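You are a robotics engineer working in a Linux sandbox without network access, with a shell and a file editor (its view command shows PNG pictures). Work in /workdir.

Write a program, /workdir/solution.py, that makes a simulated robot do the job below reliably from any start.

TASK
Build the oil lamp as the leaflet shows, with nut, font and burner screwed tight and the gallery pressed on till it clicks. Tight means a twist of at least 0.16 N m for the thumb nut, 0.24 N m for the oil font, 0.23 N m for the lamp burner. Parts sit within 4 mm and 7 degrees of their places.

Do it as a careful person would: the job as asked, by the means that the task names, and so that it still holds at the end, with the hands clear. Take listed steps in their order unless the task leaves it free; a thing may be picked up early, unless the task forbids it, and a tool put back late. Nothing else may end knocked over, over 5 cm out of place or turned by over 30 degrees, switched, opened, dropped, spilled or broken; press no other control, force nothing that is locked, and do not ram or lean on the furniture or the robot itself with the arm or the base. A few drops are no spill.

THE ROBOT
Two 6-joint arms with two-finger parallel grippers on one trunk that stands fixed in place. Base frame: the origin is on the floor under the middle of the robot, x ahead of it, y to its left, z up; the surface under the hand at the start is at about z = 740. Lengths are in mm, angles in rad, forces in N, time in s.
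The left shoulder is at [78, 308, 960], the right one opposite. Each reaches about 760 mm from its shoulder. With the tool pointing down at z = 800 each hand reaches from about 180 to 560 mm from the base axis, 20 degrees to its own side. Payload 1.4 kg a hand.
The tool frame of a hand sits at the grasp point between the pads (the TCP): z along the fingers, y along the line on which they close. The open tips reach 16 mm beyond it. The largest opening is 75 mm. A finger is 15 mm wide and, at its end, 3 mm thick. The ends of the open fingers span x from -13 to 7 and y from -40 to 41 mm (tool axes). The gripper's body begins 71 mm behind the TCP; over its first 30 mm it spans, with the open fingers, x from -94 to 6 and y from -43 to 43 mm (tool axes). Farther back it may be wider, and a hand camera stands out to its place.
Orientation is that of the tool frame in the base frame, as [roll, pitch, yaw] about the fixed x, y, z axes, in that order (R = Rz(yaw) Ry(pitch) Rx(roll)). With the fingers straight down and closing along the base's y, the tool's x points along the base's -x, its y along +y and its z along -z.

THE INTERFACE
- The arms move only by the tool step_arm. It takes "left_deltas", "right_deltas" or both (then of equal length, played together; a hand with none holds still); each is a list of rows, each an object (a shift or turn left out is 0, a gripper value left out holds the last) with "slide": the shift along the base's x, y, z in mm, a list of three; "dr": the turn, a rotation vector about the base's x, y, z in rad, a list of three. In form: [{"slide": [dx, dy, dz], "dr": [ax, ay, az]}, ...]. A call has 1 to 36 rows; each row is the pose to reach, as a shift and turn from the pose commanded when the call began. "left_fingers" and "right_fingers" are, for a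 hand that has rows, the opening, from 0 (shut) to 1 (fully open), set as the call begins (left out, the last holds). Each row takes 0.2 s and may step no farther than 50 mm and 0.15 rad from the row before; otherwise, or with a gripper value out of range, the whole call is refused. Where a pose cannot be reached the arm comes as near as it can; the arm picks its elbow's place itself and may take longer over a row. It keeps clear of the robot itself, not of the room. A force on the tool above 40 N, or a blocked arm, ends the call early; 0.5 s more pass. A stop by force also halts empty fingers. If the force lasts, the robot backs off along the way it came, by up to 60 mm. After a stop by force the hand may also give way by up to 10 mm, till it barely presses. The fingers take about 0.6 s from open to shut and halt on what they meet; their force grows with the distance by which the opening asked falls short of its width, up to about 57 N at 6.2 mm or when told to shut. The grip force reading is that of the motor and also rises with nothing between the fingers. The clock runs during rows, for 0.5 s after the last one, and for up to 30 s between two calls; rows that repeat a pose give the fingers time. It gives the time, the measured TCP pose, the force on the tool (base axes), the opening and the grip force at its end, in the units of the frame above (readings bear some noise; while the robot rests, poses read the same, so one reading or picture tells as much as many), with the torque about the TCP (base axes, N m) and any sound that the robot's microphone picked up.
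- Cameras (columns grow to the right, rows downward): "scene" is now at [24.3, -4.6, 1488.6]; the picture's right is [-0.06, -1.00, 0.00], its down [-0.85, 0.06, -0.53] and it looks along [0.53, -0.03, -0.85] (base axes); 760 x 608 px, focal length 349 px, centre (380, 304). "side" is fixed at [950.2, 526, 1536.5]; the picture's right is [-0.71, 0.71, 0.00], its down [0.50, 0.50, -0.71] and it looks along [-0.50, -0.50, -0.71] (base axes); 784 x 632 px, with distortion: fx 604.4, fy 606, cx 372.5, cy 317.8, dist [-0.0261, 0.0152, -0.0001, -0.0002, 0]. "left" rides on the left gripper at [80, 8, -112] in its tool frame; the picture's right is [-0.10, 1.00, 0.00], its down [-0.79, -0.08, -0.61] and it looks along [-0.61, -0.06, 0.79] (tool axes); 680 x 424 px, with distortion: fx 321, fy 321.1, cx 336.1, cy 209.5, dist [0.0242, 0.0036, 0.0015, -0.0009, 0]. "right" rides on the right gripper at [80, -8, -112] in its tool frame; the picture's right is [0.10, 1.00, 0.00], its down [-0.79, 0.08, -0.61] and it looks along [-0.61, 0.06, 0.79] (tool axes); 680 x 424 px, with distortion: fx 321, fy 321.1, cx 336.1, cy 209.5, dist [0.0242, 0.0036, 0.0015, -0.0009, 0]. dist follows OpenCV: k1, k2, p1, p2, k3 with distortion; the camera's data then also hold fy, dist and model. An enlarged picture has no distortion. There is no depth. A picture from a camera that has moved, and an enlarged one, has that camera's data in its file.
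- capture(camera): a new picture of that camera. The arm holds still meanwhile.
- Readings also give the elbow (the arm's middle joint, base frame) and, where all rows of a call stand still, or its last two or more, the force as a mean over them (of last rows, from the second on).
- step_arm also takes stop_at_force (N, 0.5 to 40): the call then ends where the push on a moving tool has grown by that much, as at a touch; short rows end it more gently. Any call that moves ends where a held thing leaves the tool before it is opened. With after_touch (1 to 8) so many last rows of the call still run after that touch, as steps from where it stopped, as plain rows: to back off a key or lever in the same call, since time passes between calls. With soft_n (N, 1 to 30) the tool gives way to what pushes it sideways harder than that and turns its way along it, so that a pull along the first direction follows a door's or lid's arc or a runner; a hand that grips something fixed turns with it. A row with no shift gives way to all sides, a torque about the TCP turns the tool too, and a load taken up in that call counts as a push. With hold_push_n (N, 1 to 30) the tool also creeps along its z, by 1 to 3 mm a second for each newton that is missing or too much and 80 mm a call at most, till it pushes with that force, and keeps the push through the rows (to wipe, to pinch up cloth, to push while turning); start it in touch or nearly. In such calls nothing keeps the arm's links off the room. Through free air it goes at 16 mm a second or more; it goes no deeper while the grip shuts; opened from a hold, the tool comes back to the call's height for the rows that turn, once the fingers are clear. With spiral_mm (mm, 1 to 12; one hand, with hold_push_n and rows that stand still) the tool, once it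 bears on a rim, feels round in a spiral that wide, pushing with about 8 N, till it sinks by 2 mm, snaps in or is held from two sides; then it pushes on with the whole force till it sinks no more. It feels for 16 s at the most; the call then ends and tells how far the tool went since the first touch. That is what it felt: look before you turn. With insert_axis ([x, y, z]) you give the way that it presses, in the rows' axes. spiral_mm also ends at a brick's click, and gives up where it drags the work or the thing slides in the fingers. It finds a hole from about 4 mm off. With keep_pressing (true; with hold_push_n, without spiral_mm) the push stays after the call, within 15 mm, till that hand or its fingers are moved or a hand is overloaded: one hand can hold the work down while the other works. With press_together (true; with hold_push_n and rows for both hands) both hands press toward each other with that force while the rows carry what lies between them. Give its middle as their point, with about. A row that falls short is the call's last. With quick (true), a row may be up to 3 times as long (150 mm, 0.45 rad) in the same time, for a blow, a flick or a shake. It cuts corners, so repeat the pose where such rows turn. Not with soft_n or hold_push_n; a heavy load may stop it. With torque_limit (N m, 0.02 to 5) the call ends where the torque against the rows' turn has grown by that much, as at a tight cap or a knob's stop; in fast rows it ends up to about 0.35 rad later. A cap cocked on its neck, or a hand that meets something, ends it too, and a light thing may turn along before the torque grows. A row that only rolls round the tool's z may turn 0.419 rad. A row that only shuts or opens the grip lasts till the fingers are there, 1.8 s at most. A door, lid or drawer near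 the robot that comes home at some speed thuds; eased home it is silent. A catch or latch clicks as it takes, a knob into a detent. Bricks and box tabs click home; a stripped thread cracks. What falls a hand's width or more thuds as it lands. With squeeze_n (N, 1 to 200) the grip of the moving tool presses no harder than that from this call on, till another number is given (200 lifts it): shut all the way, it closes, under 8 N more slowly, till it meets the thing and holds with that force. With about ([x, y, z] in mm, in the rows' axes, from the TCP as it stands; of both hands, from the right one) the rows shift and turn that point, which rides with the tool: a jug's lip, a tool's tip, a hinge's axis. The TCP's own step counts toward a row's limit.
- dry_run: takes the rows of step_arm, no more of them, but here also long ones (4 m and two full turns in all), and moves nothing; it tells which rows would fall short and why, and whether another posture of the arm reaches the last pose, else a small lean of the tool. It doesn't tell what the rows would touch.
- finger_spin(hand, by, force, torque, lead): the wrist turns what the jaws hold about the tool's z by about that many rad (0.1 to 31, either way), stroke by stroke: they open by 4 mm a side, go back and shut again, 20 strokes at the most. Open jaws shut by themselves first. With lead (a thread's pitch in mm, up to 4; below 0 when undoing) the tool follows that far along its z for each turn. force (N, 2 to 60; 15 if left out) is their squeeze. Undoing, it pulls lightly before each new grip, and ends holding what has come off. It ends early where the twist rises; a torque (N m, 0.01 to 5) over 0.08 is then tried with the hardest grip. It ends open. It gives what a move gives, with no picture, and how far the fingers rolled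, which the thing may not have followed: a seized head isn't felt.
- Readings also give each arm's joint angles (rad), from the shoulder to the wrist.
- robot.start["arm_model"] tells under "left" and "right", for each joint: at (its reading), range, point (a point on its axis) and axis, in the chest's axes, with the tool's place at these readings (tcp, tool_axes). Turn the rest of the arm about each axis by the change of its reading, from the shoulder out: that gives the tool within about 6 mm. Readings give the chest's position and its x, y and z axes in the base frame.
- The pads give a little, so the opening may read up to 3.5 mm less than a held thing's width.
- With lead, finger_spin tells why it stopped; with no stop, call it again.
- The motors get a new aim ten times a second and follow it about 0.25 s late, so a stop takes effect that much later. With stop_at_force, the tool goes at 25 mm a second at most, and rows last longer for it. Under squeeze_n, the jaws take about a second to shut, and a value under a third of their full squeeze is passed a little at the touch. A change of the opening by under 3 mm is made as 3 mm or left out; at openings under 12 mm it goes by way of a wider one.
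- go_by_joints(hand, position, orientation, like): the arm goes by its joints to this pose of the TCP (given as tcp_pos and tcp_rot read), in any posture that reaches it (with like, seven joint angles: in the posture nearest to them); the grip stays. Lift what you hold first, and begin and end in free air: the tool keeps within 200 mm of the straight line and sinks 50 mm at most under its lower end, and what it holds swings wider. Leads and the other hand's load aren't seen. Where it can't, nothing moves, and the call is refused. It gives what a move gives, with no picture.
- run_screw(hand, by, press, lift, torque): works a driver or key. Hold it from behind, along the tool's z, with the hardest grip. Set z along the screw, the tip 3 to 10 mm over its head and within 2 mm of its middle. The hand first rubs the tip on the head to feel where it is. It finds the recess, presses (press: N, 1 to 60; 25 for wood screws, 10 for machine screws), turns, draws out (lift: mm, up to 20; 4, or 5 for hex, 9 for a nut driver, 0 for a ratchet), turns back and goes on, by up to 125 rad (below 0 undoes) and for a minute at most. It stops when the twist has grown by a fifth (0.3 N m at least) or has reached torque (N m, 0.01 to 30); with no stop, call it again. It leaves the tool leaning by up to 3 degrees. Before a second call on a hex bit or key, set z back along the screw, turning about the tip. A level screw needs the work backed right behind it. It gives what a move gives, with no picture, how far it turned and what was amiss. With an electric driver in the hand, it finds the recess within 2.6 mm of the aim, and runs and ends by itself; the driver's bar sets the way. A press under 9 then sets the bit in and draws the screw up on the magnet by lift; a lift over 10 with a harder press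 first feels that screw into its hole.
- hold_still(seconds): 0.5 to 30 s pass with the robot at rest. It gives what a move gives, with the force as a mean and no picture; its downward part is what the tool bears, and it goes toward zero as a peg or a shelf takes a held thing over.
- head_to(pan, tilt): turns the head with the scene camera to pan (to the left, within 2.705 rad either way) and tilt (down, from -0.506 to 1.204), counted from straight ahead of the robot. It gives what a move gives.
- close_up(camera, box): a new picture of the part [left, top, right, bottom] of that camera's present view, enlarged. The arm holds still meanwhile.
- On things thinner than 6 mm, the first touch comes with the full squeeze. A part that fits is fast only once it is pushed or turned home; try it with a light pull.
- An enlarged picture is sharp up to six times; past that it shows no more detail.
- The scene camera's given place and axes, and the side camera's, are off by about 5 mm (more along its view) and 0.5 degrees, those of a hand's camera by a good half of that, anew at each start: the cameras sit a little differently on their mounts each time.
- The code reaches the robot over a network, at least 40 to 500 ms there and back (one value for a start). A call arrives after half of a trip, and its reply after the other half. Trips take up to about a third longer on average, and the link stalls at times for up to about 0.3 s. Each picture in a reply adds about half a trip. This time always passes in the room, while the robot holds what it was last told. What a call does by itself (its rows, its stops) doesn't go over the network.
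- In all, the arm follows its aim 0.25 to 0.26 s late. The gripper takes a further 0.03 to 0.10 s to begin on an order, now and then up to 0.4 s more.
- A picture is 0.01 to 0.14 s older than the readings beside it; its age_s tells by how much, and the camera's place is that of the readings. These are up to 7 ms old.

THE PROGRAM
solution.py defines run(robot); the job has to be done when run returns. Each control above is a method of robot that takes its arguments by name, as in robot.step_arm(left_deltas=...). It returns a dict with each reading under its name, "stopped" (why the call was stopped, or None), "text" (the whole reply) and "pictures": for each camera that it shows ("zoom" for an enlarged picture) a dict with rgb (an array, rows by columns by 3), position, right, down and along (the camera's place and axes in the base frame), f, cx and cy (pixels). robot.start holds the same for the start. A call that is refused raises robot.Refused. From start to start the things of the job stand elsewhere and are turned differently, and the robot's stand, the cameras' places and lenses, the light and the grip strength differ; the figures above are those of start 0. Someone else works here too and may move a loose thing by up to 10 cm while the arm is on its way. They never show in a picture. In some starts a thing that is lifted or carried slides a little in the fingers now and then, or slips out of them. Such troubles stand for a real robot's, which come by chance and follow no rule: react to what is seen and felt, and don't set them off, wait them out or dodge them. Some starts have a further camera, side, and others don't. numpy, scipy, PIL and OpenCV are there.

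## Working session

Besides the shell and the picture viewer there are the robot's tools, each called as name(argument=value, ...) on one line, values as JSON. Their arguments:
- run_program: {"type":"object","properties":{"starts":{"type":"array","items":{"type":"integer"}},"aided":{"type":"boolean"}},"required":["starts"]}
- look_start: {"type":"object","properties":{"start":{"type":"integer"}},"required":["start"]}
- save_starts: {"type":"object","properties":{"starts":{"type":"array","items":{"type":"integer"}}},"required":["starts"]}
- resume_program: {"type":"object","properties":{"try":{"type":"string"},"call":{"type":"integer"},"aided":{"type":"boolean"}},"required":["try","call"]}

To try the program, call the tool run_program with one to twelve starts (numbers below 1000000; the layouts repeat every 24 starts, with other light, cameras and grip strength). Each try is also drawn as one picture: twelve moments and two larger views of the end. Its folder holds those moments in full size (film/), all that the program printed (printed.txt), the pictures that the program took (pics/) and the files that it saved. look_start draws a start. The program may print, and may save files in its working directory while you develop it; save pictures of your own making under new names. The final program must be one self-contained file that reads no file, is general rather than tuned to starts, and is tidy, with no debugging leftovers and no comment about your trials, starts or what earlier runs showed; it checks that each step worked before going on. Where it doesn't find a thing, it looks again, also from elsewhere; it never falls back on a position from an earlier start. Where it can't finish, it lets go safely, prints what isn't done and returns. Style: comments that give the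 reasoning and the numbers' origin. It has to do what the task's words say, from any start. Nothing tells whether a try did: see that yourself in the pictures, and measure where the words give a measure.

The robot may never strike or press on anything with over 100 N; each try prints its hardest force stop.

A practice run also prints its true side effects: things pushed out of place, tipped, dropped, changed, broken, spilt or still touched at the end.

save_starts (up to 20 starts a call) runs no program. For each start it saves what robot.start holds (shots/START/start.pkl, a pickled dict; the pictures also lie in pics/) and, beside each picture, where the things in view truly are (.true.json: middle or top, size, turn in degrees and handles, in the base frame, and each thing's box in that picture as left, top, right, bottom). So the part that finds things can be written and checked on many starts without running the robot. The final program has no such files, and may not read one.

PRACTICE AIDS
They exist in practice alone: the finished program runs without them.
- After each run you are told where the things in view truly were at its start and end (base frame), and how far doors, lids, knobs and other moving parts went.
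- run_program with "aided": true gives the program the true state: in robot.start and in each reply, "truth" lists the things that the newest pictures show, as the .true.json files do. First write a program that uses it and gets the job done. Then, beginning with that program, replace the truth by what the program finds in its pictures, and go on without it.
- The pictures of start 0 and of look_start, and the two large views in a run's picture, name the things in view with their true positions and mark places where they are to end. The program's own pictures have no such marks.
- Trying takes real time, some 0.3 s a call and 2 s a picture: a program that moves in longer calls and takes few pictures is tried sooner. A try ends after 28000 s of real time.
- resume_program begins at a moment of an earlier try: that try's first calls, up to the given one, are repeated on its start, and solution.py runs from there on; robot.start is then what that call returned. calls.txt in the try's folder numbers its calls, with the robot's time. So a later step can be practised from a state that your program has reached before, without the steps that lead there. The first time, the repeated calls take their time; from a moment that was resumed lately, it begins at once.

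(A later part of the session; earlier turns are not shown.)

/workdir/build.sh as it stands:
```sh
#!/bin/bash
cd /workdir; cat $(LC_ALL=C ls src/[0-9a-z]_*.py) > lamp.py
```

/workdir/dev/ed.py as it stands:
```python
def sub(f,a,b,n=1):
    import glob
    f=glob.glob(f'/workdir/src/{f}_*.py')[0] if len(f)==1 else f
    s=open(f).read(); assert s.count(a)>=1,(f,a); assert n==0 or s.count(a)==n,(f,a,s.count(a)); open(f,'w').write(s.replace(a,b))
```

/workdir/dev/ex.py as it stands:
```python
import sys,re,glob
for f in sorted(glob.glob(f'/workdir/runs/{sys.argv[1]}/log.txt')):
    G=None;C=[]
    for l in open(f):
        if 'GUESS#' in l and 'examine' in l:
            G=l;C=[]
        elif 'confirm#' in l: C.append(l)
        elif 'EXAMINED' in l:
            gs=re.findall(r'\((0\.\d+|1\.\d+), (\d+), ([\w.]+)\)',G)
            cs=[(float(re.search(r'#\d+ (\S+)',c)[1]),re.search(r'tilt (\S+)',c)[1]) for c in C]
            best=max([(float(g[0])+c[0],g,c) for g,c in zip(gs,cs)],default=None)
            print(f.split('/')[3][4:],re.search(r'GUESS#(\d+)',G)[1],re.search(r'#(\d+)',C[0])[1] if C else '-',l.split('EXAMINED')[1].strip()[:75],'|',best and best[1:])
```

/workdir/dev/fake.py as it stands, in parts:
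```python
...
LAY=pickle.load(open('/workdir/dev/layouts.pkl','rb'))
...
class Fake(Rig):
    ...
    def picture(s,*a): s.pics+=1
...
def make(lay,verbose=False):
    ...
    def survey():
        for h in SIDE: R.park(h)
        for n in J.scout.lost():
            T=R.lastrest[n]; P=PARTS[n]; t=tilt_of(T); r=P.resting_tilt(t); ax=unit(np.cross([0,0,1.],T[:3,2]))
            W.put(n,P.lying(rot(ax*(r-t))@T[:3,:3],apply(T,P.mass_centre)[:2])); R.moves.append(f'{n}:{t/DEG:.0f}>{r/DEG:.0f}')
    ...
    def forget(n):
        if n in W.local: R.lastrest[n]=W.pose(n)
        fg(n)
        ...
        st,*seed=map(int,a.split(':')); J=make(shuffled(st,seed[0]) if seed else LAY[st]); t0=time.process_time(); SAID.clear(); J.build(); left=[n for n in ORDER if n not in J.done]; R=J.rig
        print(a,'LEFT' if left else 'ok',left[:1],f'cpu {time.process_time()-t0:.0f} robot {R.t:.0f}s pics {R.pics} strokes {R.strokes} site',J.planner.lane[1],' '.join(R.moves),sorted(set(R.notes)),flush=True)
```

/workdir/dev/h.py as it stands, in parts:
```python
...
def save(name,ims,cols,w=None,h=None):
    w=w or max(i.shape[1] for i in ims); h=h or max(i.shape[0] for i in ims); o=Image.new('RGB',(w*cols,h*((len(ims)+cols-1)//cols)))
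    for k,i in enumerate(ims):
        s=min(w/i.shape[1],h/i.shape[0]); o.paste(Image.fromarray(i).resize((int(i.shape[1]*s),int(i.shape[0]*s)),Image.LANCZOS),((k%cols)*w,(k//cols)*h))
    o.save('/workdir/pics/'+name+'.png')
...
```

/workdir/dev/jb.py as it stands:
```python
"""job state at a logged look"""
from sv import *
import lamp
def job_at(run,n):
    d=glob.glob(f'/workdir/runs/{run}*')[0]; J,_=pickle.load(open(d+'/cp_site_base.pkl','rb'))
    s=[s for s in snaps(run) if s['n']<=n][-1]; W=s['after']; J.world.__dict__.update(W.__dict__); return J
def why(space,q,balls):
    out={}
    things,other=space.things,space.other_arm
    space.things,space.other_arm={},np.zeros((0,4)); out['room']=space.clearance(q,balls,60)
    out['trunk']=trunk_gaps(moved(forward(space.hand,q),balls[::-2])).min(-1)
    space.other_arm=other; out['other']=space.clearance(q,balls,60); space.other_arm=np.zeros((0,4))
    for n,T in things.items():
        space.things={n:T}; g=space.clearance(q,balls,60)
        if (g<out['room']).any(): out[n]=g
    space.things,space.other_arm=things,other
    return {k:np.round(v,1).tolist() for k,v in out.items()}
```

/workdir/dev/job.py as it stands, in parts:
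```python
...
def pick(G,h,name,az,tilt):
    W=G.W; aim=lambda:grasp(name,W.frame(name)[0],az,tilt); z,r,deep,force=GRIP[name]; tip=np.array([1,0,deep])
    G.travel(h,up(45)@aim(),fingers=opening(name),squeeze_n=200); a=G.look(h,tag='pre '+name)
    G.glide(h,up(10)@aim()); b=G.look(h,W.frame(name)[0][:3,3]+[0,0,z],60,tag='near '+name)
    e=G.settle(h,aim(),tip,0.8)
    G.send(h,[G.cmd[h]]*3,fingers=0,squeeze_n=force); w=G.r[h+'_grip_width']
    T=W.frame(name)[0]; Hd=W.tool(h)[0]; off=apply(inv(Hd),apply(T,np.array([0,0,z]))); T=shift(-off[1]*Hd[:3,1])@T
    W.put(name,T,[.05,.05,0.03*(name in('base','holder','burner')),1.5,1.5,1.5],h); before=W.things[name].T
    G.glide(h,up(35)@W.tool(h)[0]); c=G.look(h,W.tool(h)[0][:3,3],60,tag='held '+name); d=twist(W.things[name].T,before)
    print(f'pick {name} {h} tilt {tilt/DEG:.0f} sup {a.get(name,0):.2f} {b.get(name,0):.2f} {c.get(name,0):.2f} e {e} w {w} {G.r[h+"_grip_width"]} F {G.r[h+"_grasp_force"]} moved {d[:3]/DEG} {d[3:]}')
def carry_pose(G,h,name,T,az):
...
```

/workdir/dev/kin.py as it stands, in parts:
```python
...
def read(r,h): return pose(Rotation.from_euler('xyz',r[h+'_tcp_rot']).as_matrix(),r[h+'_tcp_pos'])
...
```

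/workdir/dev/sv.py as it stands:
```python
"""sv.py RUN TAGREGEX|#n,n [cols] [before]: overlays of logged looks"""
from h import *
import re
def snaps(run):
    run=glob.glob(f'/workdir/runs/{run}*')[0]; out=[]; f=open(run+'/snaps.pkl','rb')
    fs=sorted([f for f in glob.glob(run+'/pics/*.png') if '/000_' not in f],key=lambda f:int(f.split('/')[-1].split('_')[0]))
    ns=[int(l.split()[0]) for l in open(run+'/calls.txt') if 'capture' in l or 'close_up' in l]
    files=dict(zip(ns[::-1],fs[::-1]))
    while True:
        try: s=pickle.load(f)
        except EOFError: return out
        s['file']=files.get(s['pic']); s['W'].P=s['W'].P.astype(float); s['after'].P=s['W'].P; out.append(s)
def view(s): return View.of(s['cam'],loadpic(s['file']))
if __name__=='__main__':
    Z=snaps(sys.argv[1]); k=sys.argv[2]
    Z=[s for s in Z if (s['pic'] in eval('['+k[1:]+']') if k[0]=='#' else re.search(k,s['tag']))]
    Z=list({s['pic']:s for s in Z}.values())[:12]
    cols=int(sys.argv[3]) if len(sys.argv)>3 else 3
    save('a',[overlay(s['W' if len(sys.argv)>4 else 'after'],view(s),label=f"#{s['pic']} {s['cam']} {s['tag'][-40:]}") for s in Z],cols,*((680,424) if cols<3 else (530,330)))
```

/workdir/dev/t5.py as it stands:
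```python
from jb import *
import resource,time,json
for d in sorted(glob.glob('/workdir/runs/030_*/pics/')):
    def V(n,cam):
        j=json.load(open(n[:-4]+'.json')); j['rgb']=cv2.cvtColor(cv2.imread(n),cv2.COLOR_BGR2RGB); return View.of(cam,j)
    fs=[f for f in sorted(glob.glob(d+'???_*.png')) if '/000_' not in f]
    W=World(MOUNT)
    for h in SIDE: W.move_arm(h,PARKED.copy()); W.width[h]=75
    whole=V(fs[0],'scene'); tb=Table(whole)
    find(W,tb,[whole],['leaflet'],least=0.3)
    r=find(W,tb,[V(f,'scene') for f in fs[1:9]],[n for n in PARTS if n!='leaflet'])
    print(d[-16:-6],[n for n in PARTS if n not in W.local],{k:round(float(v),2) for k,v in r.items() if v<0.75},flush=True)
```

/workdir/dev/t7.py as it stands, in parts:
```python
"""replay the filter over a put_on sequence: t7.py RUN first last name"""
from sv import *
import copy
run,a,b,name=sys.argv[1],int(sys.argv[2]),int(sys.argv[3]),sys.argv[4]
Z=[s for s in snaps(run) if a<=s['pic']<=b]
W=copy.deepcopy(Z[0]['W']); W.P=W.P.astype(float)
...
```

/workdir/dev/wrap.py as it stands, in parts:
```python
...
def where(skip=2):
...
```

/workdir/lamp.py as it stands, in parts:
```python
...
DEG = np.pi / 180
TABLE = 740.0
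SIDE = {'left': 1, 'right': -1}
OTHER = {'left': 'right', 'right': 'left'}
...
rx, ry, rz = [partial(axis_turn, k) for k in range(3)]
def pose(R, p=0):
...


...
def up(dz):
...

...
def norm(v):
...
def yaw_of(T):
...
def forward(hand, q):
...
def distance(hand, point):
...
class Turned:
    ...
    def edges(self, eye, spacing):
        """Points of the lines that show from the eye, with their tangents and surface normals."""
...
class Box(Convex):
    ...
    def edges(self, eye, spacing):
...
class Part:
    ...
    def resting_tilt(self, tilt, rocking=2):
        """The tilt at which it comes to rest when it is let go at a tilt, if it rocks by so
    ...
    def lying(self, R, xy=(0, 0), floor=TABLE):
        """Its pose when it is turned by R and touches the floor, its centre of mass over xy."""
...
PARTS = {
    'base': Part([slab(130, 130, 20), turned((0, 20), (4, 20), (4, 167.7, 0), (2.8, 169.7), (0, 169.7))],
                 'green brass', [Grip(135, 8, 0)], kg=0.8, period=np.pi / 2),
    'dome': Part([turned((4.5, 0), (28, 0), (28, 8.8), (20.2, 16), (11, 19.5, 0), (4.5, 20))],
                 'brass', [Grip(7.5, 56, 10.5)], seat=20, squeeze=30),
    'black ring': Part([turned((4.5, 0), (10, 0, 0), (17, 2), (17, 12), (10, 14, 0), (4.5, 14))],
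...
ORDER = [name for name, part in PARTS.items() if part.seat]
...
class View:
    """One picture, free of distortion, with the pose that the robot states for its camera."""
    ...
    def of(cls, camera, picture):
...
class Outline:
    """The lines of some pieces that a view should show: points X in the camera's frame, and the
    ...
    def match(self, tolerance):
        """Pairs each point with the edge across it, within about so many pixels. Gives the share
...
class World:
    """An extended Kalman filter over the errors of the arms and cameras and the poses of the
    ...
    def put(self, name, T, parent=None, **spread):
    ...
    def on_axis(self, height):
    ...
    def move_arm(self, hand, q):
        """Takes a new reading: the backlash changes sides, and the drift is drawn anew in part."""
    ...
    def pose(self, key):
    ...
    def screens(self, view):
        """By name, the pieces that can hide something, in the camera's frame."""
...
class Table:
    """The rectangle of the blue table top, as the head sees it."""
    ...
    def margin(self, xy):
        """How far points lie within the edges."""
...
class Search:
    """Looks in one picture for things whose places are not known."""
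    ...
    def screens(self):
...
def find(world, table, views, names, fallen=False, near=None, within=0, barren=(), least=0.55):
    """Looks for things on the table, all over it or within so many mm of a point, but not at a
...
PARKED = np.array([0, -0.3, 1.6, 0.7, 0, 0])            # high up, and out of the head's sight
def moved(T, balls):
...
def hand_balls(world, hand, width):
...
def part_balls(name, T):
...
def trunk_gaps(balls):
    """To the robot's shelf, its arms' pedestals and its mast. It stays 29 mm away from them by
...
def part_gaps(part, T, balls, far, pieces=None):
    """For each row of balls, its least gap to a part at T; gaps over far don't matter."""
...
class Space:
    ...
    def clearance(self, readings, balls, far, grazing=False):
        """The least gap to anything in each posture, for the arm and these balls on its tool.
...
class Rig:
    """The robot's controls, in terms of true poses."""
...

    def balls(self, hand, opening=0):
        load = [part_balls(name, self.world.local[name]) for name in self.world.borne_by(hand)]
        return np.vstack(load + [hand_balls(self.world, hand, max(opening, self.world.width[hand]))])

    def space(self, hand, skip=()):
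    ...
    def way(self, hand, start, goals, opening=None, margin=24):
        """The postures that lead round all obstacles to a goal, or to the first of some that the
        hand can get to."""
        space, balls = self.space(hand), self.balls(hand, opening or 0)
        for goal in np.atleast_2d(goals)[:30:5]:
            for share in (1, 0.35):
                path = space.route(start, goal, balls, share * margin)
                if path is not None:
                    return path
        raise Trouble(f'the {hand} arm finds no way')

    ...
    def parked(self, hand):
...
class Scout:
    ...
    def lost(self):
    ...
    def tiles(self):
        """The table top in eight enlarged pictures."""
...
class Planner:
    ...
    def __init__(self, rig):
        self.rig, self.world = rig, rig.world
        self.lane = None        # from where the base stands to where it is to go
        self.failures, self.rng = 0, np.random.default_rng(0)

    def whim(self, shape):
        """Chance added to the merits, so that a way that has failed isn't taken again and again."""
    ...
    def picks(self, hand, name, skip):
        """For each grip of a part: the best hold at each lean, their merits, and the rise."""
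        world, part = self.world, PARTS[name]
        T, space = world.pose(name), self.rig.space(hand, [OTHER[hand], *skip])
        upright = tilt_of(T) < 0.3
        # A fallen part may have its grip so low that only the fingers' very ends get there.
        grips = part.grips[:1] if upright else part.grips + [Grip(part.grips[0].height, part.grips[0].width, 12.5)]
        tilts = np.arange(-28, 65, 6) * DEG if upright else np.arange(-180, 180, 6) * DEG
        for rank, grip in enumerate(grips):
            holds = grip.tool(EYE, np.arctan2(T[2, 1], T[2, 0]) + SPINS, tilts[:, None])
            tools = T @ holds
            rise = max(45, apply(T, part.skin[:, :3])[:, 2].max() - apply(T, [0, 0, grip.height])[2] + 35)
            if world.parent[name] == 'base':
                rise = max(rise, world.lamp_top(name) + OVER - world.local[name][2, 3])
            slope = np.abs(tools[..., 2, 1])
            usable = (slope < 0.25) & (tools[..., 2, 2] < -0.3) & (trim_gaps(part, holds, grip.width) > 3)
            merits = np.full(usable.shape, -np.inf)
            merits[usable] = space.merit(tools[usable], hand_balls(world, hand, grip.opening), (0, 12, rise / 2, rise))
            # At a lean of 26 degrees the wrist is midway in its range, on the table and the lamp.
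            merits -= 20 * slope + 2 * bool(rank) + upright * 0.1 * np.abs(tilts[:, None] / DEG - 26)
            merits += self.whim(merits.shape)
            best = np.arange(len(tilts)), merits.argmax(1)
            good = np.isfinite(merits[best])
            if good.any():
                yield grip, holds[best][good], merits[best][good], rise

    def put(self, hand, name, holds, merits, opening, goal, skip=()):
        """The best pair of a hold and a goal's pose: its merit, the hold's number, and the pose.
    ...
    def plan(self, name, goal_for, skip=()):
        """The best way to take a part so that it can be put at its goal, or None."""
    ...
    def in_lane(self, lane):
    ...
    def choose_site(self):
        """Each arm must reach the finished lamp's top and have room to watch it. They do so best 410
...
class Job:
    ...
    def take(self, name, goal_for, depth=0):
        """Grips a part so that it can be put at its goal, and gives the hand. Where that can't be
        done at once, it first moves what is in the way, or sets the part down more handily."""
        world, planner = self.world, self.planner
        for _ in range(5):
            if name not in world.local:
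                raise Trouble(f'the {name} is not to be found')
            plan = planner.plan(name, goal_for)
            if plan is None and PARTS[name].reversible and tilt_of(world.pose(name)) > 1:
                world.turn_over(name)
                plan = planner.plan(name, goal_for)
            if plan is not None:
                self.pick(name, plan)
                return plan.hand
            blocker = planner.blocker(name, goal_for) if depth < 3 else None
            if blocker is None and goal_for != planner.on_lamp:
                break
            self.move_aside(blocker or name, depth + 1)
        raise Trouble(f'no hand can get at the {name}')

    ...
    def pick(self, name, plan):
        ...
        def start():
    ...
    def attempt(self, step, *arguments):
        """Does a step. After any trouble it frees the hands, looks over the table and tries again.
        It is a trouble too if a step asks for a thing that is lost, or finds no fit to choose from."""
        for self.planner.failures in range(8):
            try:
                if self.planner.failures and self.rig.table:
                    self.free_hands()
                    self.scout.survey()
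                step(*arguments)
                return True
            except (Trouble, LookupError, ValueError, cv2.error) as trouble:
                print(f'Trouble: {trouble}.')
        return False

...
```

```bash
cd /workdir/dev && sed -i 's/r=P.resting_tilt(t);/r=P.resting_tilt(t,5);/' fake.py && cat > t10.py <<'EOF'
"""fallen-part planning dry runs: t10.py seed names..."""
from fake import *
import resource
rng=np.random.default_rng(int(sys.argv[1]))
for name in sys.argv[2:] or ORDER:
    P=PARTS[name]
    for tilt in sorted({P.resting_tilt(k*DEG,5) for k in range(0,91 if P.reversible else 181)}-{0}):
        st=int(rng.integers(12)); J=make(LAY[st]); W=J.world; R=J.rig
        J.planner.choose_site(); site=J.planner.lane[1]; J.planner.lane=np.array([site,site])
        W.put('base',pose(rz(rng.uniform(0,6)),[*site,TABLE]))
        for n in ORDER[:ORDER.index(name)]: W.put(n,W.pose('base')@up(PARTS[n].seat),'base')
        for n in J.planner.in_lane(J.planner.lane): W.forget(n)
        W.forget(name); J.scout.lost=lambda:[] if name in W.local else [name]
        while True:
            xy=site+rng.normal(0,170,2); T=P.lying(rz(rng.uniform(0,6.3))@ry(tilt),xy)
            if R.table.margin(xy)>20 and min(distance(h,xy) for h in SIDE)<660 and all(part_gaps(PARTS[o],W.pose(o),part_balls(name,T),50)>3 for o in W.local): break
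        W.put(name,T); t0=time.process_time(); SAID.clear(); ok=J.attempt(J.add,name)
        print(name,f'{tilt/DEG:.0f}',xy.round(),'ok' if ok else 'FAIL',f'cpu {time.process_time()-t0:.0f}',' '.join(R.moves),sorted(set(R.notes)),resource.getrusage(0).ru_maxrss//1000,flush=True)
EOF
(python t5.py > /tmp/t5.txt 2>&1 &) ; timeout 560 python t10.py 1 dome dome dome dome dome dome cup cup crown crown holder holder gallery
```

```text
dome 180 [ 396. -172.] ok cpu 1 dome/l-132(-59) dome:66>0 dome/l26 [] 145
dome 180 [279. 119.] ok cpu 1 dome/r-132(-59) dome:60>0 dome/r26 [] 147
dome 180 [328. 102.] ok cpu 1 dome/l-132(-62) dome:66>0 dome/l26 [] 151
dome 180 [257. -44.] ok cpu 1 dome/l-132(-60) dome:66>0 dome/l26 [] 156
dome 180 [ 561. -461.] ok cpu 1 dome/r-132(-60) dome:66>0 dome/r26 [] 158
dome 180 [359. 370.] ok cpu 1 dome/l-132(-59) dome:66>0 dome/l26 [] 160
cup 90 [450. 163.] ok cpu 0 cup/l-36 [] 160
cup 180 [334. 131.] ok cpu 1 cup/r-138(-38) cup:96>90 cup/l-36 [] 162
cup 90 [544. -55.] ok cpu 1 cup/r114(1) cup:60>0 cup/r26 [] 162
cup 180 [575.  27.] ok cpu 1 cup/r-138(-40) cup:96>90 cup/r48 [] 162
crown 90 [ 436. -167.] ok cpu 0 crown/r48 [] 162
crown 180 [ 329. -128.] ok cpu 1 crown/r-132(-38) crown:90>90 crown/l-54 [] 171
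crown 90 [ 301. -202.] ok cpu 1 crown/r42 [] 171
crown 180 [522.  33.] ok cpu 1 crown/l-132(-40) crown:90>90 crown/l60 [] 171
holder 180 [ 539. -333.] ok cpu 2 holde/r-126(-3) holder:66>0 holde/r26 ['HIT holder -1.2 glide/lower/put_on', 'HIT holder -1.2 release/put_on/add'] 171
holder 180 [627.  95.] ok cpu 2 holde/l-126(-0) holder:78>0 holde/l26 ['HIT holder -1.2 glide/lower/put_on', 'HIT holder -1.2 release/put_on/add'] 171
gallery 90 [401. -87.] ok cpu 1 galle/r120(-2) gallery:66>0 galle/l26 [] 171
gallery 180 [535.   6.] ok cpu 1 galle/l-132(-37) gallery:90>90 galle/l54 [] 171
```

```bash
cd /workdir/dev && timeout 560 python t10.py 2 | cut -c1-220; cat /tmp/t5.txt
```

```text
dome 180 [ 290. -365.] ok cpu 1 dome/r-132(-64) dome:66>0 dome/r26 [] 147
black ring 90 [325. 142.] ok cpu 0 black/l54 [] 147
stem 47 [ 450. -162.] ok cpu 0 stem/r48 [] 147
stem 90 [533.  22.] ok cpu 0 stem/r-42 [] 147
stem 108 [244. 215.] ok cpu 1 stem/l-108(-34) stem:84>90 stem/l-36 [] 147
stem 180 [375. 220.] ok cpu 1 stem/l-126(-36) stem:84>90 stem/l54 [] 159
brass ring 90 [279. 110.] ok cpu 0 brass/l54 [] 159
bead 90 [624.  43.] ok cpu 0 bead/l-48 [] 159
cup 90 [572.  12.] ok cpu 0 cup/l-48 [] 159
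cup 180 [ 446. -112.] ok cpu 1 cup/r-138(-39) cup:96>90 cup/r48 [] 166
nut 90 [544. 110.] ok cpu 1 nut/l78 [l5 4.0] ['JUMP nut'] 166
font 44 [312. 318.] ok cpu 1 font/l78 [l25 2.5] ['JUMP font'] 166
font 74 [ 470. -335.] ok cpu 1 font/r78 [l25 2.3] [] 166
font 121 [348. -77.] ok cpu 1 font/l-78(1) [l5 3.3] ['JUMP font'] 166
    Trouble: no hand can get at the font. @add:58/add:2478/fetch:2148/take:2143/move_aside:2168/fetch:2148/take:2144
font 180 [506. -94.] FAIL cpu 2  [] 166
holder 180 [457. 274.] ok cpu 2 holde/l-126(-0) holder:66>0 holde/l26 ['HIT holder -1.2 glide/lower/put_on', 'HIT holder -1.2 release/put_on/add'] 166
    Trouble: the left arm finds no way. @add:58/add:2478/put_on:2277/watch:2236/travel:1553/way:1547
burner 90 [291. 237.] ok cpu 2 burne/r-36(-2) burner:12>0 burne/r32 [l20 2.9] [] 166
burner 119 [531. 134.] ok cpu 2 burne/l-78(2) burner:54>0 burne/l26 [l25 2.5] [] 166
burner 180 [ 449. -150.] ok cpu 2 burne/r-126(-35) burner:90>90 burne/r60 [l30 2.5] [] 166
wick 90 [583. 137.] ok cpu 0 wick/l-54(-1) [] 166
gallery 90 [299. 309.] ok cpu 1 galle/l48 [] 166
gallery 180 [ 488. -345.] ok cpu 1 galle/r-132(-35) gallery:108>90 galle/r-48 [] 166
    Trouble: the left arm finds no way. @add:58/add:2478/fetch:2148/take:2138/pick:56/pick:2177/travel:1553/way:1547
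spreader 80 [289.  96.] ok cpu 4 chimn/r26 sprea/r-78(-30) spreader:78>80 sprea/l48 sprea/l54 sprea/r-48 [] 167
    Trouble: the right arm finds no way. @add:58/add:2478/fetch:2148/take:2143/move_aside:2168/fetch:2148/take:2138/pick:56/pick:2177/travel:1553/way:1547
spreader 180 [508. -92.] FAIL cpu 7 sprea/r174(-45) sprea/r174(-43) sprea/r174(-42) sprea/r174(-36) sprea/r174(-40) sprea/r174(-35) sprea/r174(-32) sprea/r174(-41) [] 167
chimney 95 [ 441. -294.] ok cpu 1 chimn/r60 [] 167
chimney 180 [640.  52.] ok cpu 1 chimn/l-126(-43) chimney:102>95 chimn/l-60 ['HIT chimney -10.1 fingers/release/put_on', 'HIT chimney -10.1 glide/lower/put_on', 'HIT chimney -10.1 release/put_on/add', 'HIT chimney -3.2 g
shade 118 [592. 232.] ok cpu 1 shade/l-174(-56) shade:120>118 shade/l78(1) [] 167
shade 180 [472. 145.] ok cpu 1 shade/l-126(-50) shade:120>118 shade/l-66(3) [] 167
crown 90 [ 490. -378.] ok cpu 0 crown/r-78(-3) [] 167
crown 180 [333. 129.] ok cpu 1 crown/l-132(-38) crown:90>90 crown/r-48 [] 167
_start1008 [] {}
_start1010 [] {'base': 0.74}
_start1013 [] {'shade': 0.74}
_start1015 [] {}
_start1017 [] {'base': 0.71}
_start1018 [] {'chimney': 0.71}
30_start49 [] {'gallery': 0.75}
30_start51 [] {'base': 0.7}
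30_start52 [] {}
```

```bash
cd /workdir/dev && cat > t11.py <<'EOF'
import sys; sys.argv=['x','2']
import fake
from fake import *
old=Rig.way
def way(s,hand,start,goals,opening=None,margin=24):
    try: return old(s,hand,start,goals,opening,margin)
    except Trouble:
        g=np.atleast_2d(goals)[0]; b=s.balls(hand,opening or 0); W=s.world
        allk={OTHER[hand],*PARTS}
        print('   NOWAY',hand,len(np.atleast_2d(goals)),'start',start.round(2),'goal',g.round(2),forward(hand,g)[:3,3],'lamp',W.on_axis(0),s.parked(OTHER[hand]),
          {k:[round(float(x),1) for x in c] for k in allk for c in [s.space(hand,allk-{k}).clearance(np.array([start,g]),b,30)] if c.min()<s.space(hand,allk).clearance(np.array([start,g]),b,30).min()},'none',s.space(hand,allk).clearance(np.array([start,g]),b,30))
        raise
Rig.way=way
f0=Fake.follow
def follow(s,hand,path,*a,**k):
    n=len(s.notes); f0(s,hand,path,*a,**k)
    if any('HIT chim' in x for x in s.notes[n:]):
        allk={OTHER[hand],*PARTS}; W=s.world
        print('   HIT',{k:round(float(c),1) for k in allk for c in [s.space(hand,allk-{k}).clearance(np.array(path),hand_balls(W,hand,W.width[hand]),5,True).min()] if c<0})
Fake.follow=follow
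exec(open('t10.py').read().replace("W.put(name,T); t0","W.put(name,T)\n        if name not in('spreader','chimney','burner'): continue\n        t0"))
EOF
python t11.py 2>&1 | cut -c1-330
```

```text
    Trouble: index 0 is out of bounds for axis 0 with size 0. @add:58/add:2478/put_on:2277/watch:2236/travel:1553/way:8
    Trouble: 'right_ft_torque'. @add:58/add:2478/put_on:2303/turn:2370
    Trouble: 'left_ft_torque'. @add:58/add:2482/screw:2400/turn:2370
burner 90 [291. 237.] FAIL cpu 2 burne/r-36(-2) burner:12>0 burne/r32 [l25 2.9] [l35 2.9] [l15 2.8] [l15 2.8] [l20 2.9] [l10 2.7] [] 149
    Trouble: 'left_ft_torque'. @add:58/add:2478/put_on:2303/turn:2370
    Trouble: 'left_ft_torque'. @add:58/add:2482/screw:2400/turn:2370
    Trouble: 'right_ft_torque'. @add:58/add:2482/screw:2400/turn:2370
burner 119 [531. 134.] FAIL cpu 2 burne/l-78(2) burner:54>0 burne/l26 [l25 2.5] [l15 2.1] [l30 2.7] [r25 2.3] [r25 2.3] [l30 2.7] [r30 2.5] [] 163
    Trouble: 'right_ft_torque'. @add:58/add:2478/put_on:2303/turn:2370
    Trouble: 'right_ft_torque'. @add:58/add:2482/screw:2400/turn:2370
    Trouble: 'left_ft_torque'. @add:58/add:2482/screw:2400/turn:2370
burner 180 [ 449. -150.] FAIL cpu 2 burne/r-126(-35) burner:90>90 burne/r60 [r25 2.3] [r35 2.5] [l30 2.5] [r30 2.5] [r20 1.9] [l30 2.5] [l35 2.5] [] 163
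   NOWAY left 1 start [ 0.  -0.3  1.6  0.7  0.   0. ] goal [-1.09  0.72  1.83  0.97 -0.41  0.8 ] [271.5  101.9  800.86] lamp [410.   0. 740.] True {} none [30. -1.]
    Trouble: the left arm finds no way. @add:58/add:2478/fetch:2148/take:2138/pick:56/pick:2177/travel:1553/way:6/way:1547
   NOWAY left 1 start [ 0.  -0.3  1.6  0.7  0.   0. ] goal [-1.06  0.64  1.9   0.89 -0.34  0.86] [271.87 102.59 801.27] lamp [410.   0. 740.] True {} none [30. -1.]
spreader 80 [289.  96.] ok cpu 5 chimn/r26 sprea/r-78(-30) spreader:78>80 sprea/l48 sprea/l54 sprea/r-48 [] 163
   NOWAY right 1 start [ 0.  -0.3  1.6  0.7  0.   0. ] goal [ 0.31  0.9   1.22  0.99 -0.11  1.92] [508.65 -92.59 814.56] lamp [422.03   7.38 740.  ] True {'holder': [30.0, 5.1]} none [30. 30.]
    Trouble: the right arm finds no way. @add:58/add:2478/fetch:2148/take:2143/move_aside:2168/fetch:2148/take:2138/pick:56/pick:2177/travel:1553/way:6/way:1547
   NOWAY right 1 start [ 0.  -0.3  1.6  0.7  0.   0. ] goal [ 0.31  0.9   1.22  0.99 -0.11  1.92] [508.65 -92.59 814.56] lamp [422.03   7.38 740.  ] True {'holder': [30.0, 5.1]} none [30. 30.]
   NOWAY right 1 start [ 0.  -0.3  1.6  0.7  0.   0. ] goal [ 0.31  0.9   1.22  0.99 -0.11  1.92] [508.65 -92.59 814.56] lamp [422.03   7.38 740.  ] True {'holder': [30.0, 5.1]} none [30. 30.]
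   NOWAY right 1 start [ 0.  -0.3  1.6  0.7  0.   0. ] goal [ 0.31  0.9   1.22  0.99 -0.11  1.92] [508.65 -92.59 814.56] lamp [422.03   7.38 740.  ] True {'holder': [30.0, 5.1]} none [30. 30.]
   NOWAY right 1 start [ 0.  -0.3  1.6  0.7  0.   0. ] goal [ 0.31  0.9   1.22  0.99 -0.11  1.92] [508.65 -92.59 814.56] lamp [422.03   7.38 740.  ] True {'holder': [30.0, 5.1]} none [30. 30.]
   NOWAY right 1 start [ 0.  -0.3  1.6  0.7  0.   0. ] goal [ 0.31  0.9   1.22  0.99 -0.11  1.92] [508.65 -92.59 814.56] lamp [422.03   7.38 740.  ] True {'holder': [30.0, 5.1]} none [30. 30.]
   NOWAY right 1 start [ 0.  -0.3  1.6  0.7  0.   0. ] goal [ 0.31  0.9   1.22  0.99 -0.11  1.92] [508.65 -92.59 814.56] lamp [422.03   7.38 740.  ] True {'holder': [30.0, 5.1]} none [30. 30.]
   NOWAY right 1 start [ 0.  -0.3  1.6  0.7  0.   0. ] goal [ 0.31  0.9   1.22  0.99 -0.11  1.92] [508.65 -92.59 814.56] lamp [422.03   7.38 740.  ] True {'holder': [30.0, 5.1]} none [30. 30.]
spreader 180 [508. -92.] FAIL cpu 8 sprea/r174(-45) sprea/r174(-43) sprea/r174(-42) sprea/r174(-36) sprea/r174(-40) sprea/r174(-35) sprea/r174(-32) sprea/r174(-41) [] 163
chimney 95 [ 441. -294.] ok cpu 1 chimn/r60 [] 163
   HIT {'right': -3.2}
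   HIT {'right': -7.5}
   HIT {'right': -8.1}
   HIT {'right': -9.3}
   HIT {'right': -10.1}
   HIT {'right': -10.1}
   HIT {'right': -10.1, 'chimney': -0.7}
   HIT {'right': -10.1}
   HIT {'right': -8.9}
chimney 180 [640.  52.] ok cpu 1 chimn/l-126(-43) chimney:102>95 chimn/l-60 ['HIT chimney -10.1 follow/fingers/release', 'HIT chimney -10.1 follow/glide/lower', 'HIT chimney -10.1 follow/release/put_on', 'HIT chimney -3.2 follow/glide/settle', 'HIT chimney -7.5 follow/glide/put_on', 'HIT chimney -8.1 follow/glide/settle', 'HIT c
```

```bash
cd /workdir/dev && python - <<'EOF'
from ed import sub
sub('7',"hand_balls(self.world, hand, max(opening, self.world.width[hand]))","hand_balls(self.world, hand, opening or self.world.width[hand])")
sub('7',"def balls(self, hand, opening=0):","def balls(self, hand, opening=None):")
sub('7',"self.balls(hand, opening or 0)","self.balls(hand, opening)")
sub('a',"""            if plan is not None:
                self.pick(name, plan)
                return plan.hand
""","""            if plan is not None:
                planner.failed_picks.append(world.pose(name) @ plan.hold)
                self.pick(name, plan)
                planner.failed_picks.pop()
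                return plan.hand
""")
sub('a',"""        for self.planner.failures in range(8):
""","""        self.planner.failed_picks = []
        for self.planner.failures in range(8):
""")
sub('9',"""        self.failures, self.rng = 0, np.random.default_rng(0)
""","""        self.failures, self.rng = 0, np.random.default_rng(0)
        self.failed_picks = []  # the tool's poses
""")
sub('9',"""            merits += self.whim(merits.shape)
""","""            merits += self.whim(merits.shape)
            for failed in self.failed_picks:        # anything within 20 mm and 26 degrees of it comes last
                alike = (tools[..., :3, :3] * failed[:3, :3]).sum((-2, -1)) > 1 + 2 * np.cos(26 * DEG)
                merits -= 60 * (alike & (norm(tools[..., :3, 3] - failed[:3, 3]) < 20))
""")
EOF
cd .. && ./build.sh && cd dev && sed -i 's/s.balls(hand,opening or 0)/s.balls(hand,opening)/' t11.py && (timeout 280 python t10.py 2 | cut -c1-220 | grep -E "FAIL|Trouble|spreader" &  timeout 280 python t10.py 3 | cut -c1-220 | grep -E "FAIL|Trouble|spreader"; wait); cat /tmp/t5.txt | tail -3
```

```text
    Trouble: no hand can get at the font. @add:58/add:2484/fetch:2154/take:2149/move_aside:2174/fetch:2154/take:2150
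font 180 [506. -94.] FAIL cpu 2  [] 165
    Trouble: the left arm finds no way. @add:58/add:2484/put_on:2283/watch:2242/travel:1553/way:1547
spreader 80 [289.  96.] ok cpu 2 chimn/r26 sprea/r-78(-30) spreader:78>80 sprea/l48 [] 166
    Trouble: the right arm finds no way. @add:58/add:2484/fetch:2154/take:2149/move_aside:2174/fetch:2154/take:2143/pick:56/pick:2183/travel:1553/way:1547
spreader 180 [508. -92.] ok cpu 2 sprea/r174(-45) sprea/r-174(-84) spreader:168>180 sprea/r174(-39) spreader:126>80 sprea/r78 [] 166
    Trouble: no hand can get at the bead. @add:58/add:2484/fetch:2154/take:2149/move_aside:2174/fetch:2154/take:2150
bead 90 [203. 149.] FAIL cpu 1  [] 159
    Trouble: no hand can get at the font. @add:58/add:2484/fetch:2154/take:2149/move_aside:2174/fetch:2154/take:2150
font 121 [269. -35.] FAIL cpu 1  [] 173
    Trouble: no hand can get at the font. @add:58/add:2484/fetch:2154/take:2149/move_aside:2174/fetch:2154/take:2150
font 180 [509.  47.] FAIL cpu 2  [] 173
spreader 80 [ 384. -209.] ok cpu 0 sprea/r-36 [] 193
spreader 180 [257. -81.] ok cpu 1 sprea/l174(-41) spreader:126>80 sprea/r48 [] 193
    Trouble: the left arm finds no way. @add:58/add:2484/fetch:2154/take:2149/move_aside:2174/set_down:2220/travel:1553/way:1547
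    Trouble: the left arm finds no way. @free_hands:2500/set_down:2220/travel:1553/way:1547
crown 180 [ 281. -163.] FAIL cpu 42 crown/l-132(-37) [] 193
30_start54 [] {'chimney': 0.67}
30_start56 ['base'] {}
30_start59 [] {}
```

```bash
cd /workdir/dev && python - <<'EOF'
from ed import sub
sub('6',"""        gaps[trunk_gaps(moved(forward(self.hand, q), balls[::-2])).min(1) < 0] = -1
""","""        trunk = trunk_gaps(moved(forward(self.hand, q), balls[::-2])).min(1)       # its margin is in it
        gaps = np.where(trunk < 0, np.minimum(gaps, trunk), gaps)
""")
EOF
cd .. && ./build.sh && cd dev && (timeout 280 python t10.py 3 | cut -c1-220 | grep -E "FAIL|Trouble|crown" &) ; cat > t12.py <<'EOF'
from jb import *
import resource,time,json,lamp
d='/workdir/runs/030_start56/pics/'
def V(n,cam):
    j=json.load(open(n[:-4]+'.json')); j['rgb']=cv2.cvtColor(cv2.imread(n),cv2.COLOR_BGR2RGB); return View.of(cam,j)
fs=[f for f in sorted(glob.glob(d+'???_*.png')) if '/000_' not in f]
W=World(MOUNT)
for h in SIDE: W.move_arm(h,PARKED.copy()); W.width[h]=75
whole=V(fs[0],'scene'); tb=Table(whole)
find(W,tb,[whole],['leaflet'],least=0.3)
old=Search.quality; ims=[]
def q(s,n,T):
    r=old(s,n,T); o=Outline(s.view,PARTS[n].body,s.back@T,s.screens()); print(n,T[:3,3],yaw_of(T)/DEG,round(r,2),round(o.match(1.3)[0],2),len(o))
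    if len(ims)<6:
        im=s.view.rgb.copy()
        for u in o.uv: cv2.circle(im,np.round(u).astype(int).tolist(),1,(255,0,0),-1)
        ims.append(im)
    return r
Search.quality=q
print(find(W,tb,[V(f,'scene') for f in fs[1:9]],['base']))
save('a',ims[:4],2,760,608)
EOF
python t12.py | head -20; grep -m3 "LOOK" /workdir/runs/030_start56/log.txt | cut -c1-200;  grep -m1 "base:" /workdir/runs/030_start56/log.txt | cut -c1-200
```

```text
base [419.98   3.84 740.  ] 79.10690056985642 0.41 0.41 207
base [427.86   5.12 740.  ] -1.7239107399941995 0.49 0.49 179
base [ 401.93 -128.73  740.  ] 80.43886751355413 0.01 0.22 207
base [445.55   2.18 740.  ] 52.20001719988695 0.28 0.28 202
base [419.98   3.84 740.  ] 79.10690056985642 0.41 0.41 207
base [427.86   5.12 740.  ] -1.7239107399941995 0.49 0.49 179
base [ 401.93 -128.73  740.  ] 80.43886751355413 0.01 0.22 207
base [445.55   2.18 740.  ] 52.20001719988695 0.28 0.28 202
base [419.98   3.84 740.  ] 79.10690056985642 0.41 0.41 207
base [427.86   5.12 740.  ] -1.7239107399941995 0.49 0.49 179
base [ 401.93 -128.73  740.  ] 80.43886751355413 0.01 0.22 207
base [445.55   2.18 740.  ] 52.20001719988695 0.28 0.28 202
base [ 602.29 -323.05  740.  ] 44.351263700166115 0.13 0.26 150
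base [ 492.25 -124.13  740.  ] 7.105559162900071 0.06 0.26 194
base [324.23 -45.86 740.  ] -1.9084432107782976 0.04 0.16 188
base [493.79   1.83 740.  ] -4.938453671839713 0.25 0.31 176
base [417.61  -3.24 740.  ] 69.44440584854871 0.3 0.3 207
base [ 459.09 -640.36  740.  ] 45.3884554763902 0.02 0.22 138
base [363.35 -52.04 740.  ] 47.169738997912624 0.09 0.21 209
base [346.77 -49.62 740.  ] 37.64426469087874 0.07 0.2 213
   6     9 LOOK#6 scene begin/find leafl:0.93 | max move (12.3, 'leaflet')
  14     9 LOOK#7 scene begin/find galle:0.81 bead:0.94 | max move (0.9, 'gallery')
  14     9 LOOK#8 scene begin/find holde:0.91 block:0.96 crown:0.96 cup:0.92 black:0.91 brass:0.92 | max move (2.4, 'cup')
  14     9 LOOK#9 scene begin/find base:0.83 font:0.96 chimn:0.83 nut:0.86 | max move (3.4, 'font')
```

View /workdir/pics/a.png

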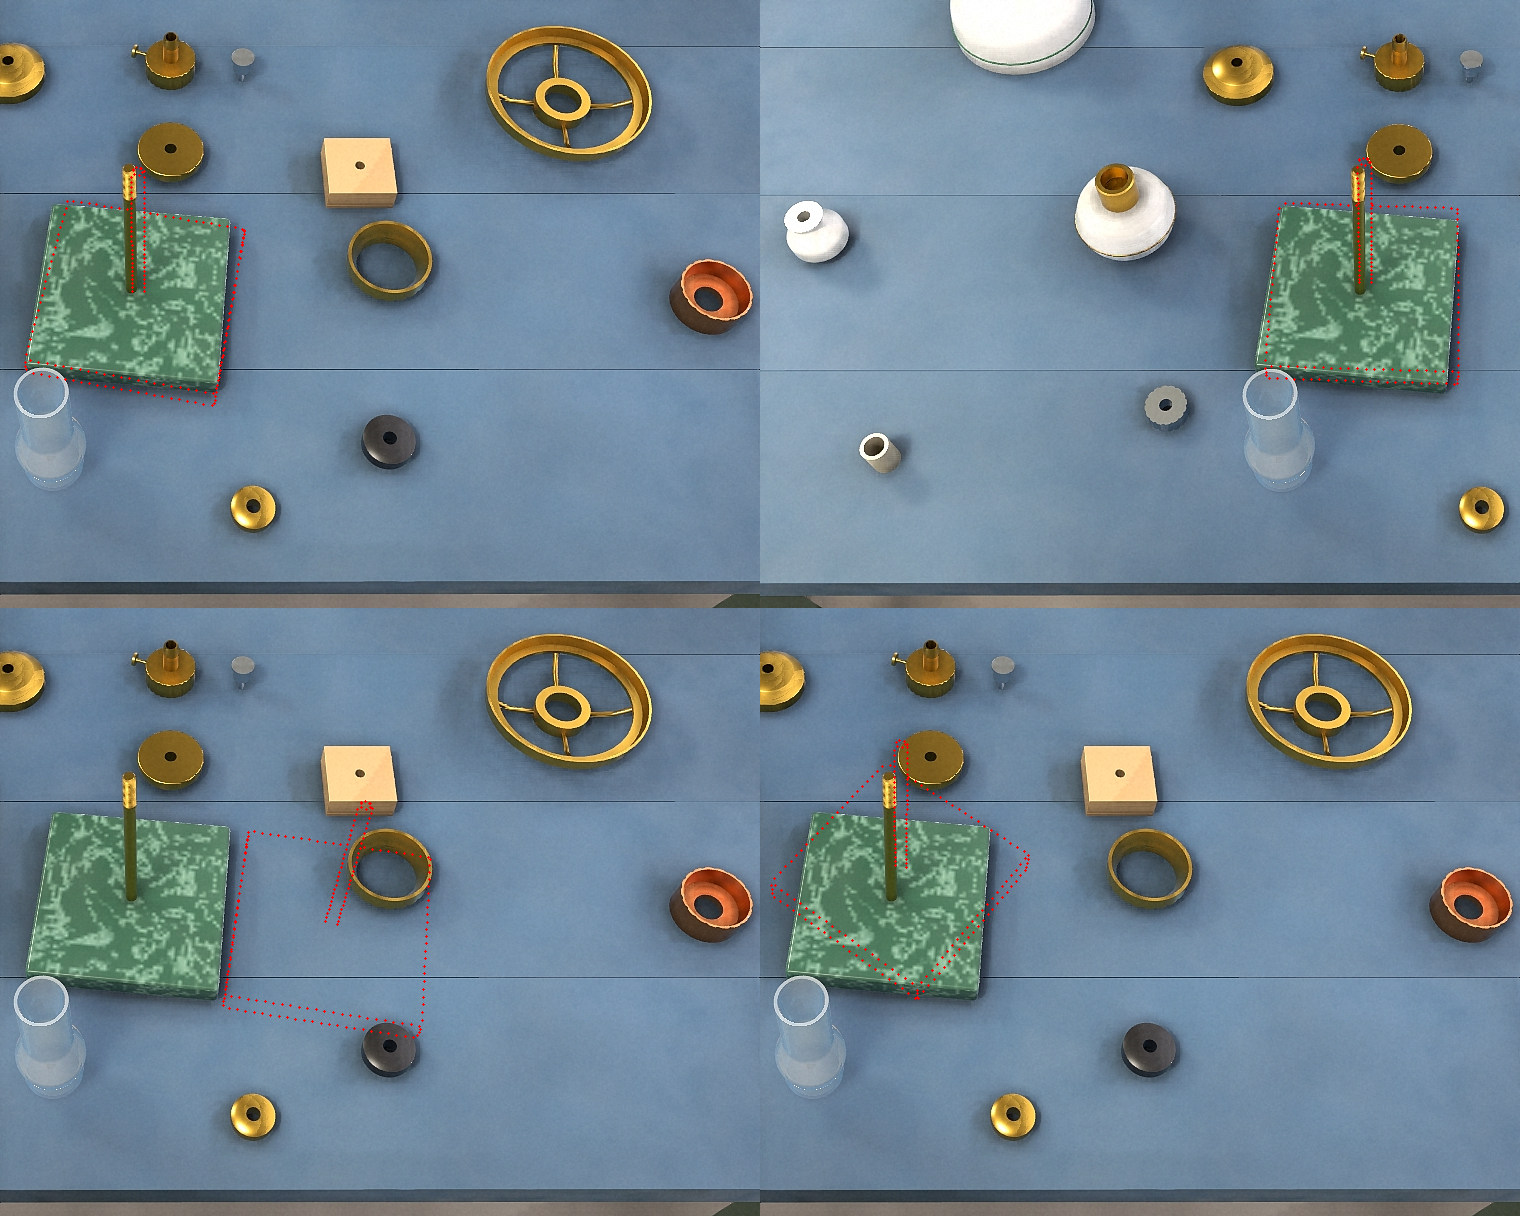

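```bash
cd /workdir/dev && python - <<'EOF'
from ed import sub
sub('2',"""                 thread=0.0, twist=0.0, period=0.0, reversible=False, glass=False):""","""                 thread=0.0, twist=0.0, period=0.0, reversible=False, glass=False, turn_step=0.13):""")
sub('2',"""        self.turn_step = 0.07 if glass else 0.13        # faint edges need a finer search
""","""        self.turn_step = turn_step
""")
sub('2',"""    period is the turn after which it looks the same, 0 if it is round.
""","""    period is the turn after which it looks the same, 0 if it is round. A search turns it in
    steps of turn_step, which is finer for faint edges and for the plate's close pairs of edges.
""")
sub('2',"""kg=0.8, period=np.pi / 2),""","""kg=0.8, period=np.pi / 2, turn_step=0.05),""")
sub('2',"""mouth=256, squeeze=30, glass=True),""","""mouth=256, squeeze=30, glass=True, turn_step=0.07),""")
EOF
cd .. && ./build.sh && cd dev && cat > t12.py <<'EOF'
from jb import *
import resource,time,json,lamp
def V(n,cam):
    j=json.load(open(n[:-4]+'.json')); j['rgb']=cv2.cvtColor(cv2.imread(n),cv2.COLOR_BGR2RGB); return View.of(cam,j)
for d in sorted(glob.glob('/workdir/runs/0[23][0589]_*/pics/')):
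    if '020_' in d: continue
    fs=[f for f in sorted(glob.glob(d+'???_*.png')) if '/000_' not in f]
    W=World(MOUNT)
    for h in SIDE: W.move_arm(h,PARKED.copy()); W.width[h]=75
    whole=V(fs[0],'scene'); tb=Table(whole)
    find(W,tb,[whole],['leaflet'],least=0.3); t=time.process_time()
    print(d[14:-6],find(W,tb,[V(f,'scene') for f in fs[1:9]],['base']),round(time.process_time()-t,1),flush=True)
EOF
python t12.py
```

```text
025_start0 {'base': np.float64(0.9015544041450777)} 5.3
025_start2 {'base': np.float64(0.75)} 5.0
025_start7 {'base': np.float64(0.8368794326241135)} 4.9
025_start9 {'base': np.float64(0.771689497716895)} 4.7
028_start0 {'base': np.float64(0.9015544041450777)} 5.2
028_start5 {'base': np.float64(0.8888888888888888)} 5.1
028_start7 {'base': np.float64(0.888235294117647)} 4.5
028_start9 {'base': np.float64(0.7706422018348624)} 4.3
029_start0 {'base': np.float64(0.8601036269430051)} 4.9
029_start10 {'base': np.float64(0.8564356435643564)} 4.7
029_start2 {'base': np.float64(0.7552083333333334)} 4.6
029_start5 {'base': np.float64(0.8685714285714285)} 4.6
029_start7 {'base': np.float64(0.8297872340425532)} 4.2
029_start9 {'base': np.float64(0.8036529680365296)} 4.2
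030_start1008 {'base': np.float64(0.8895705521472392)} 4.8
030_start1010 {'base': np.float64(0.7512953367875648)} 4.3
030_start1013 {'base': np.float64(0.76)} 5.0
030_start1015 {'base': np.float64(0.9)} 4.7
030_start1017 {'base': np.float64(0.7681818181818182)} 4.2
030_start1018 {'base': np.float64(0.8613861386138614)} 4.8
030_start49 {'base': np.float64(0.84)} 4.7
030_start51 {'base': np.float64(0.7952380952380952)} 4.6
030_start52 {'base': np.float64(0.8263473053892215)} 4.6
030_start54 {'base': np.float64(0.845360824742268)} 4.9
030_start56 {'base': np.float64(0.8066298342541437)} 4.9
030_start59 {'base': np.float64(0.8057142857142857)} 4.7
```

```bash
cd /workdir/dev && python - <<'EOF'
from ed import sub
sub('8',"""        find(self.world, rig.table, self.tiles(), self.lost())
""","""        for radius in (210, 185, 240):
            if self.lost():
                find(self.world, rig.table, self.tiles(radius), self.lost())
""")
sub('8',"""    def tiles(self):
        \"\"\"The table top in eight enlarged pictures.\"\"\"
""","""    def tiles(self, radius=210):
        \"\"\"The table top in eight enlarged pictures, which overlap.\"\"\"
""")
sub('8',"self.rig.picture('scene', point, 210) for","self.rig.picture('scene', point, radius) for")
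EOF
cd .. && ./build.sh && cd dev && cat jb.py && timeout 500 python fake.py 0 3 7 10 2>&1 | cut -c1-300
cat ../solution.py
```

```text
"""job state at a logged look"""
from sv import *
import lamp
def job_at(run,n):
    d=glob.glob(f'/workdir/runs/{run}*')[0]; J,_=pickle.load(open(d+'/cp_site_base.pkl','rb'))
    s=[s for s in snaps(run) if s['n']<=n][-1]; W=s['after']; J.world.__dict__.update(W.__dict__); return J
def why(space,q,balls):
    out={}
    things,other=space.things,space.other_arm
    space.things,space.other_arm={},np.zeros((0,4)); out['room']=space.clearance(q,balls,60)
    out['trunk']=trunk_gaps(moved(forward(space.hand,q),balls[::-2])).min(-1)
    space.other_arm=other; out['other']=space.clearance(q,balls,60); space.other_arm=np.zeros((0,4))
    for n,T in things.items():
        space.things={n:T}; g=space.clearance(q,balls,60)
        if (g<out['room']).any(): out[n]=g
    space.things,space.other_arm=things,other
    return {k:np.round(v,1).tolist() for k,v in out.items()}
0 ok [] cpu 8 robot 1616s pics 305 strokes 0 site [389.87   0.23] black/l26 base/l38 dome/l26 black/l26 stem/l38 brass/r44 bead/r26 cup/r26 nut/l26 [l5 4.0] font/l26 [l25 2.5] holde/r26 burne/r26 [l30 2.5] wick/l26 galle/l26 sprea/r44 chimn/l38 shade/l50 crown/r38 ['HIT holder -1.2 glide/lower/put_o
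3 ok [] cpu 9 robot 1629s pics 305 strokes 0 site [379.61   9.93] burne/l26 base/l26 dome/l26 black/l26 stem/l26 brass/l14 bead/l26 cup/l32 nut/l26 [l5 4.0] font/l44 [l20 2.5] holde/r26 burne/l26 [l25 2.4] wick/l26 galle/r26 sprea/r26 chimn/l38 shade/l50 crown/r38 ['HIT holder -1.2 glide/lower/put_o
7 ok [] cpu 9 robot 1721s pics 329 strokes 0 site [389.98   0.37] font/l26 burne/l26 bead/r26 brass/r26 sprea/r26 base/l44 dome/l26 black/r26 stem/l26 brass/r26 bead/r26 cup/r26 nut/l26 [l5 4.0] font/l26 [l25 2.5] holde/r26 burne/l26 [l30 2.5] wick/l26 galle/r26 sprea/r26 chimn/l38 shade/l50 crown/r
10 ok [] cpu 8 robot 1594s pics 297 strokes 0 site [358.18  51.2 ] base/r26 dome/l20 black/r32 stem/r44 brass/l26 bead/l32 cup/l26 nut/l26 [l0 4.0] font/l26 [l10 2.9] holde/r26 burne/r26 [l15 2.7] wick/l26 galle/l26 sprea/l26 chimn/l32 shade/l44 crown/l32 ['HIT holder -1.2 glide/lower/put_on', 'HIT 
import sys; sys.path.insert(0,'/workdir/dev')
import wrap
def run(robot): wrap.go(robot)
```

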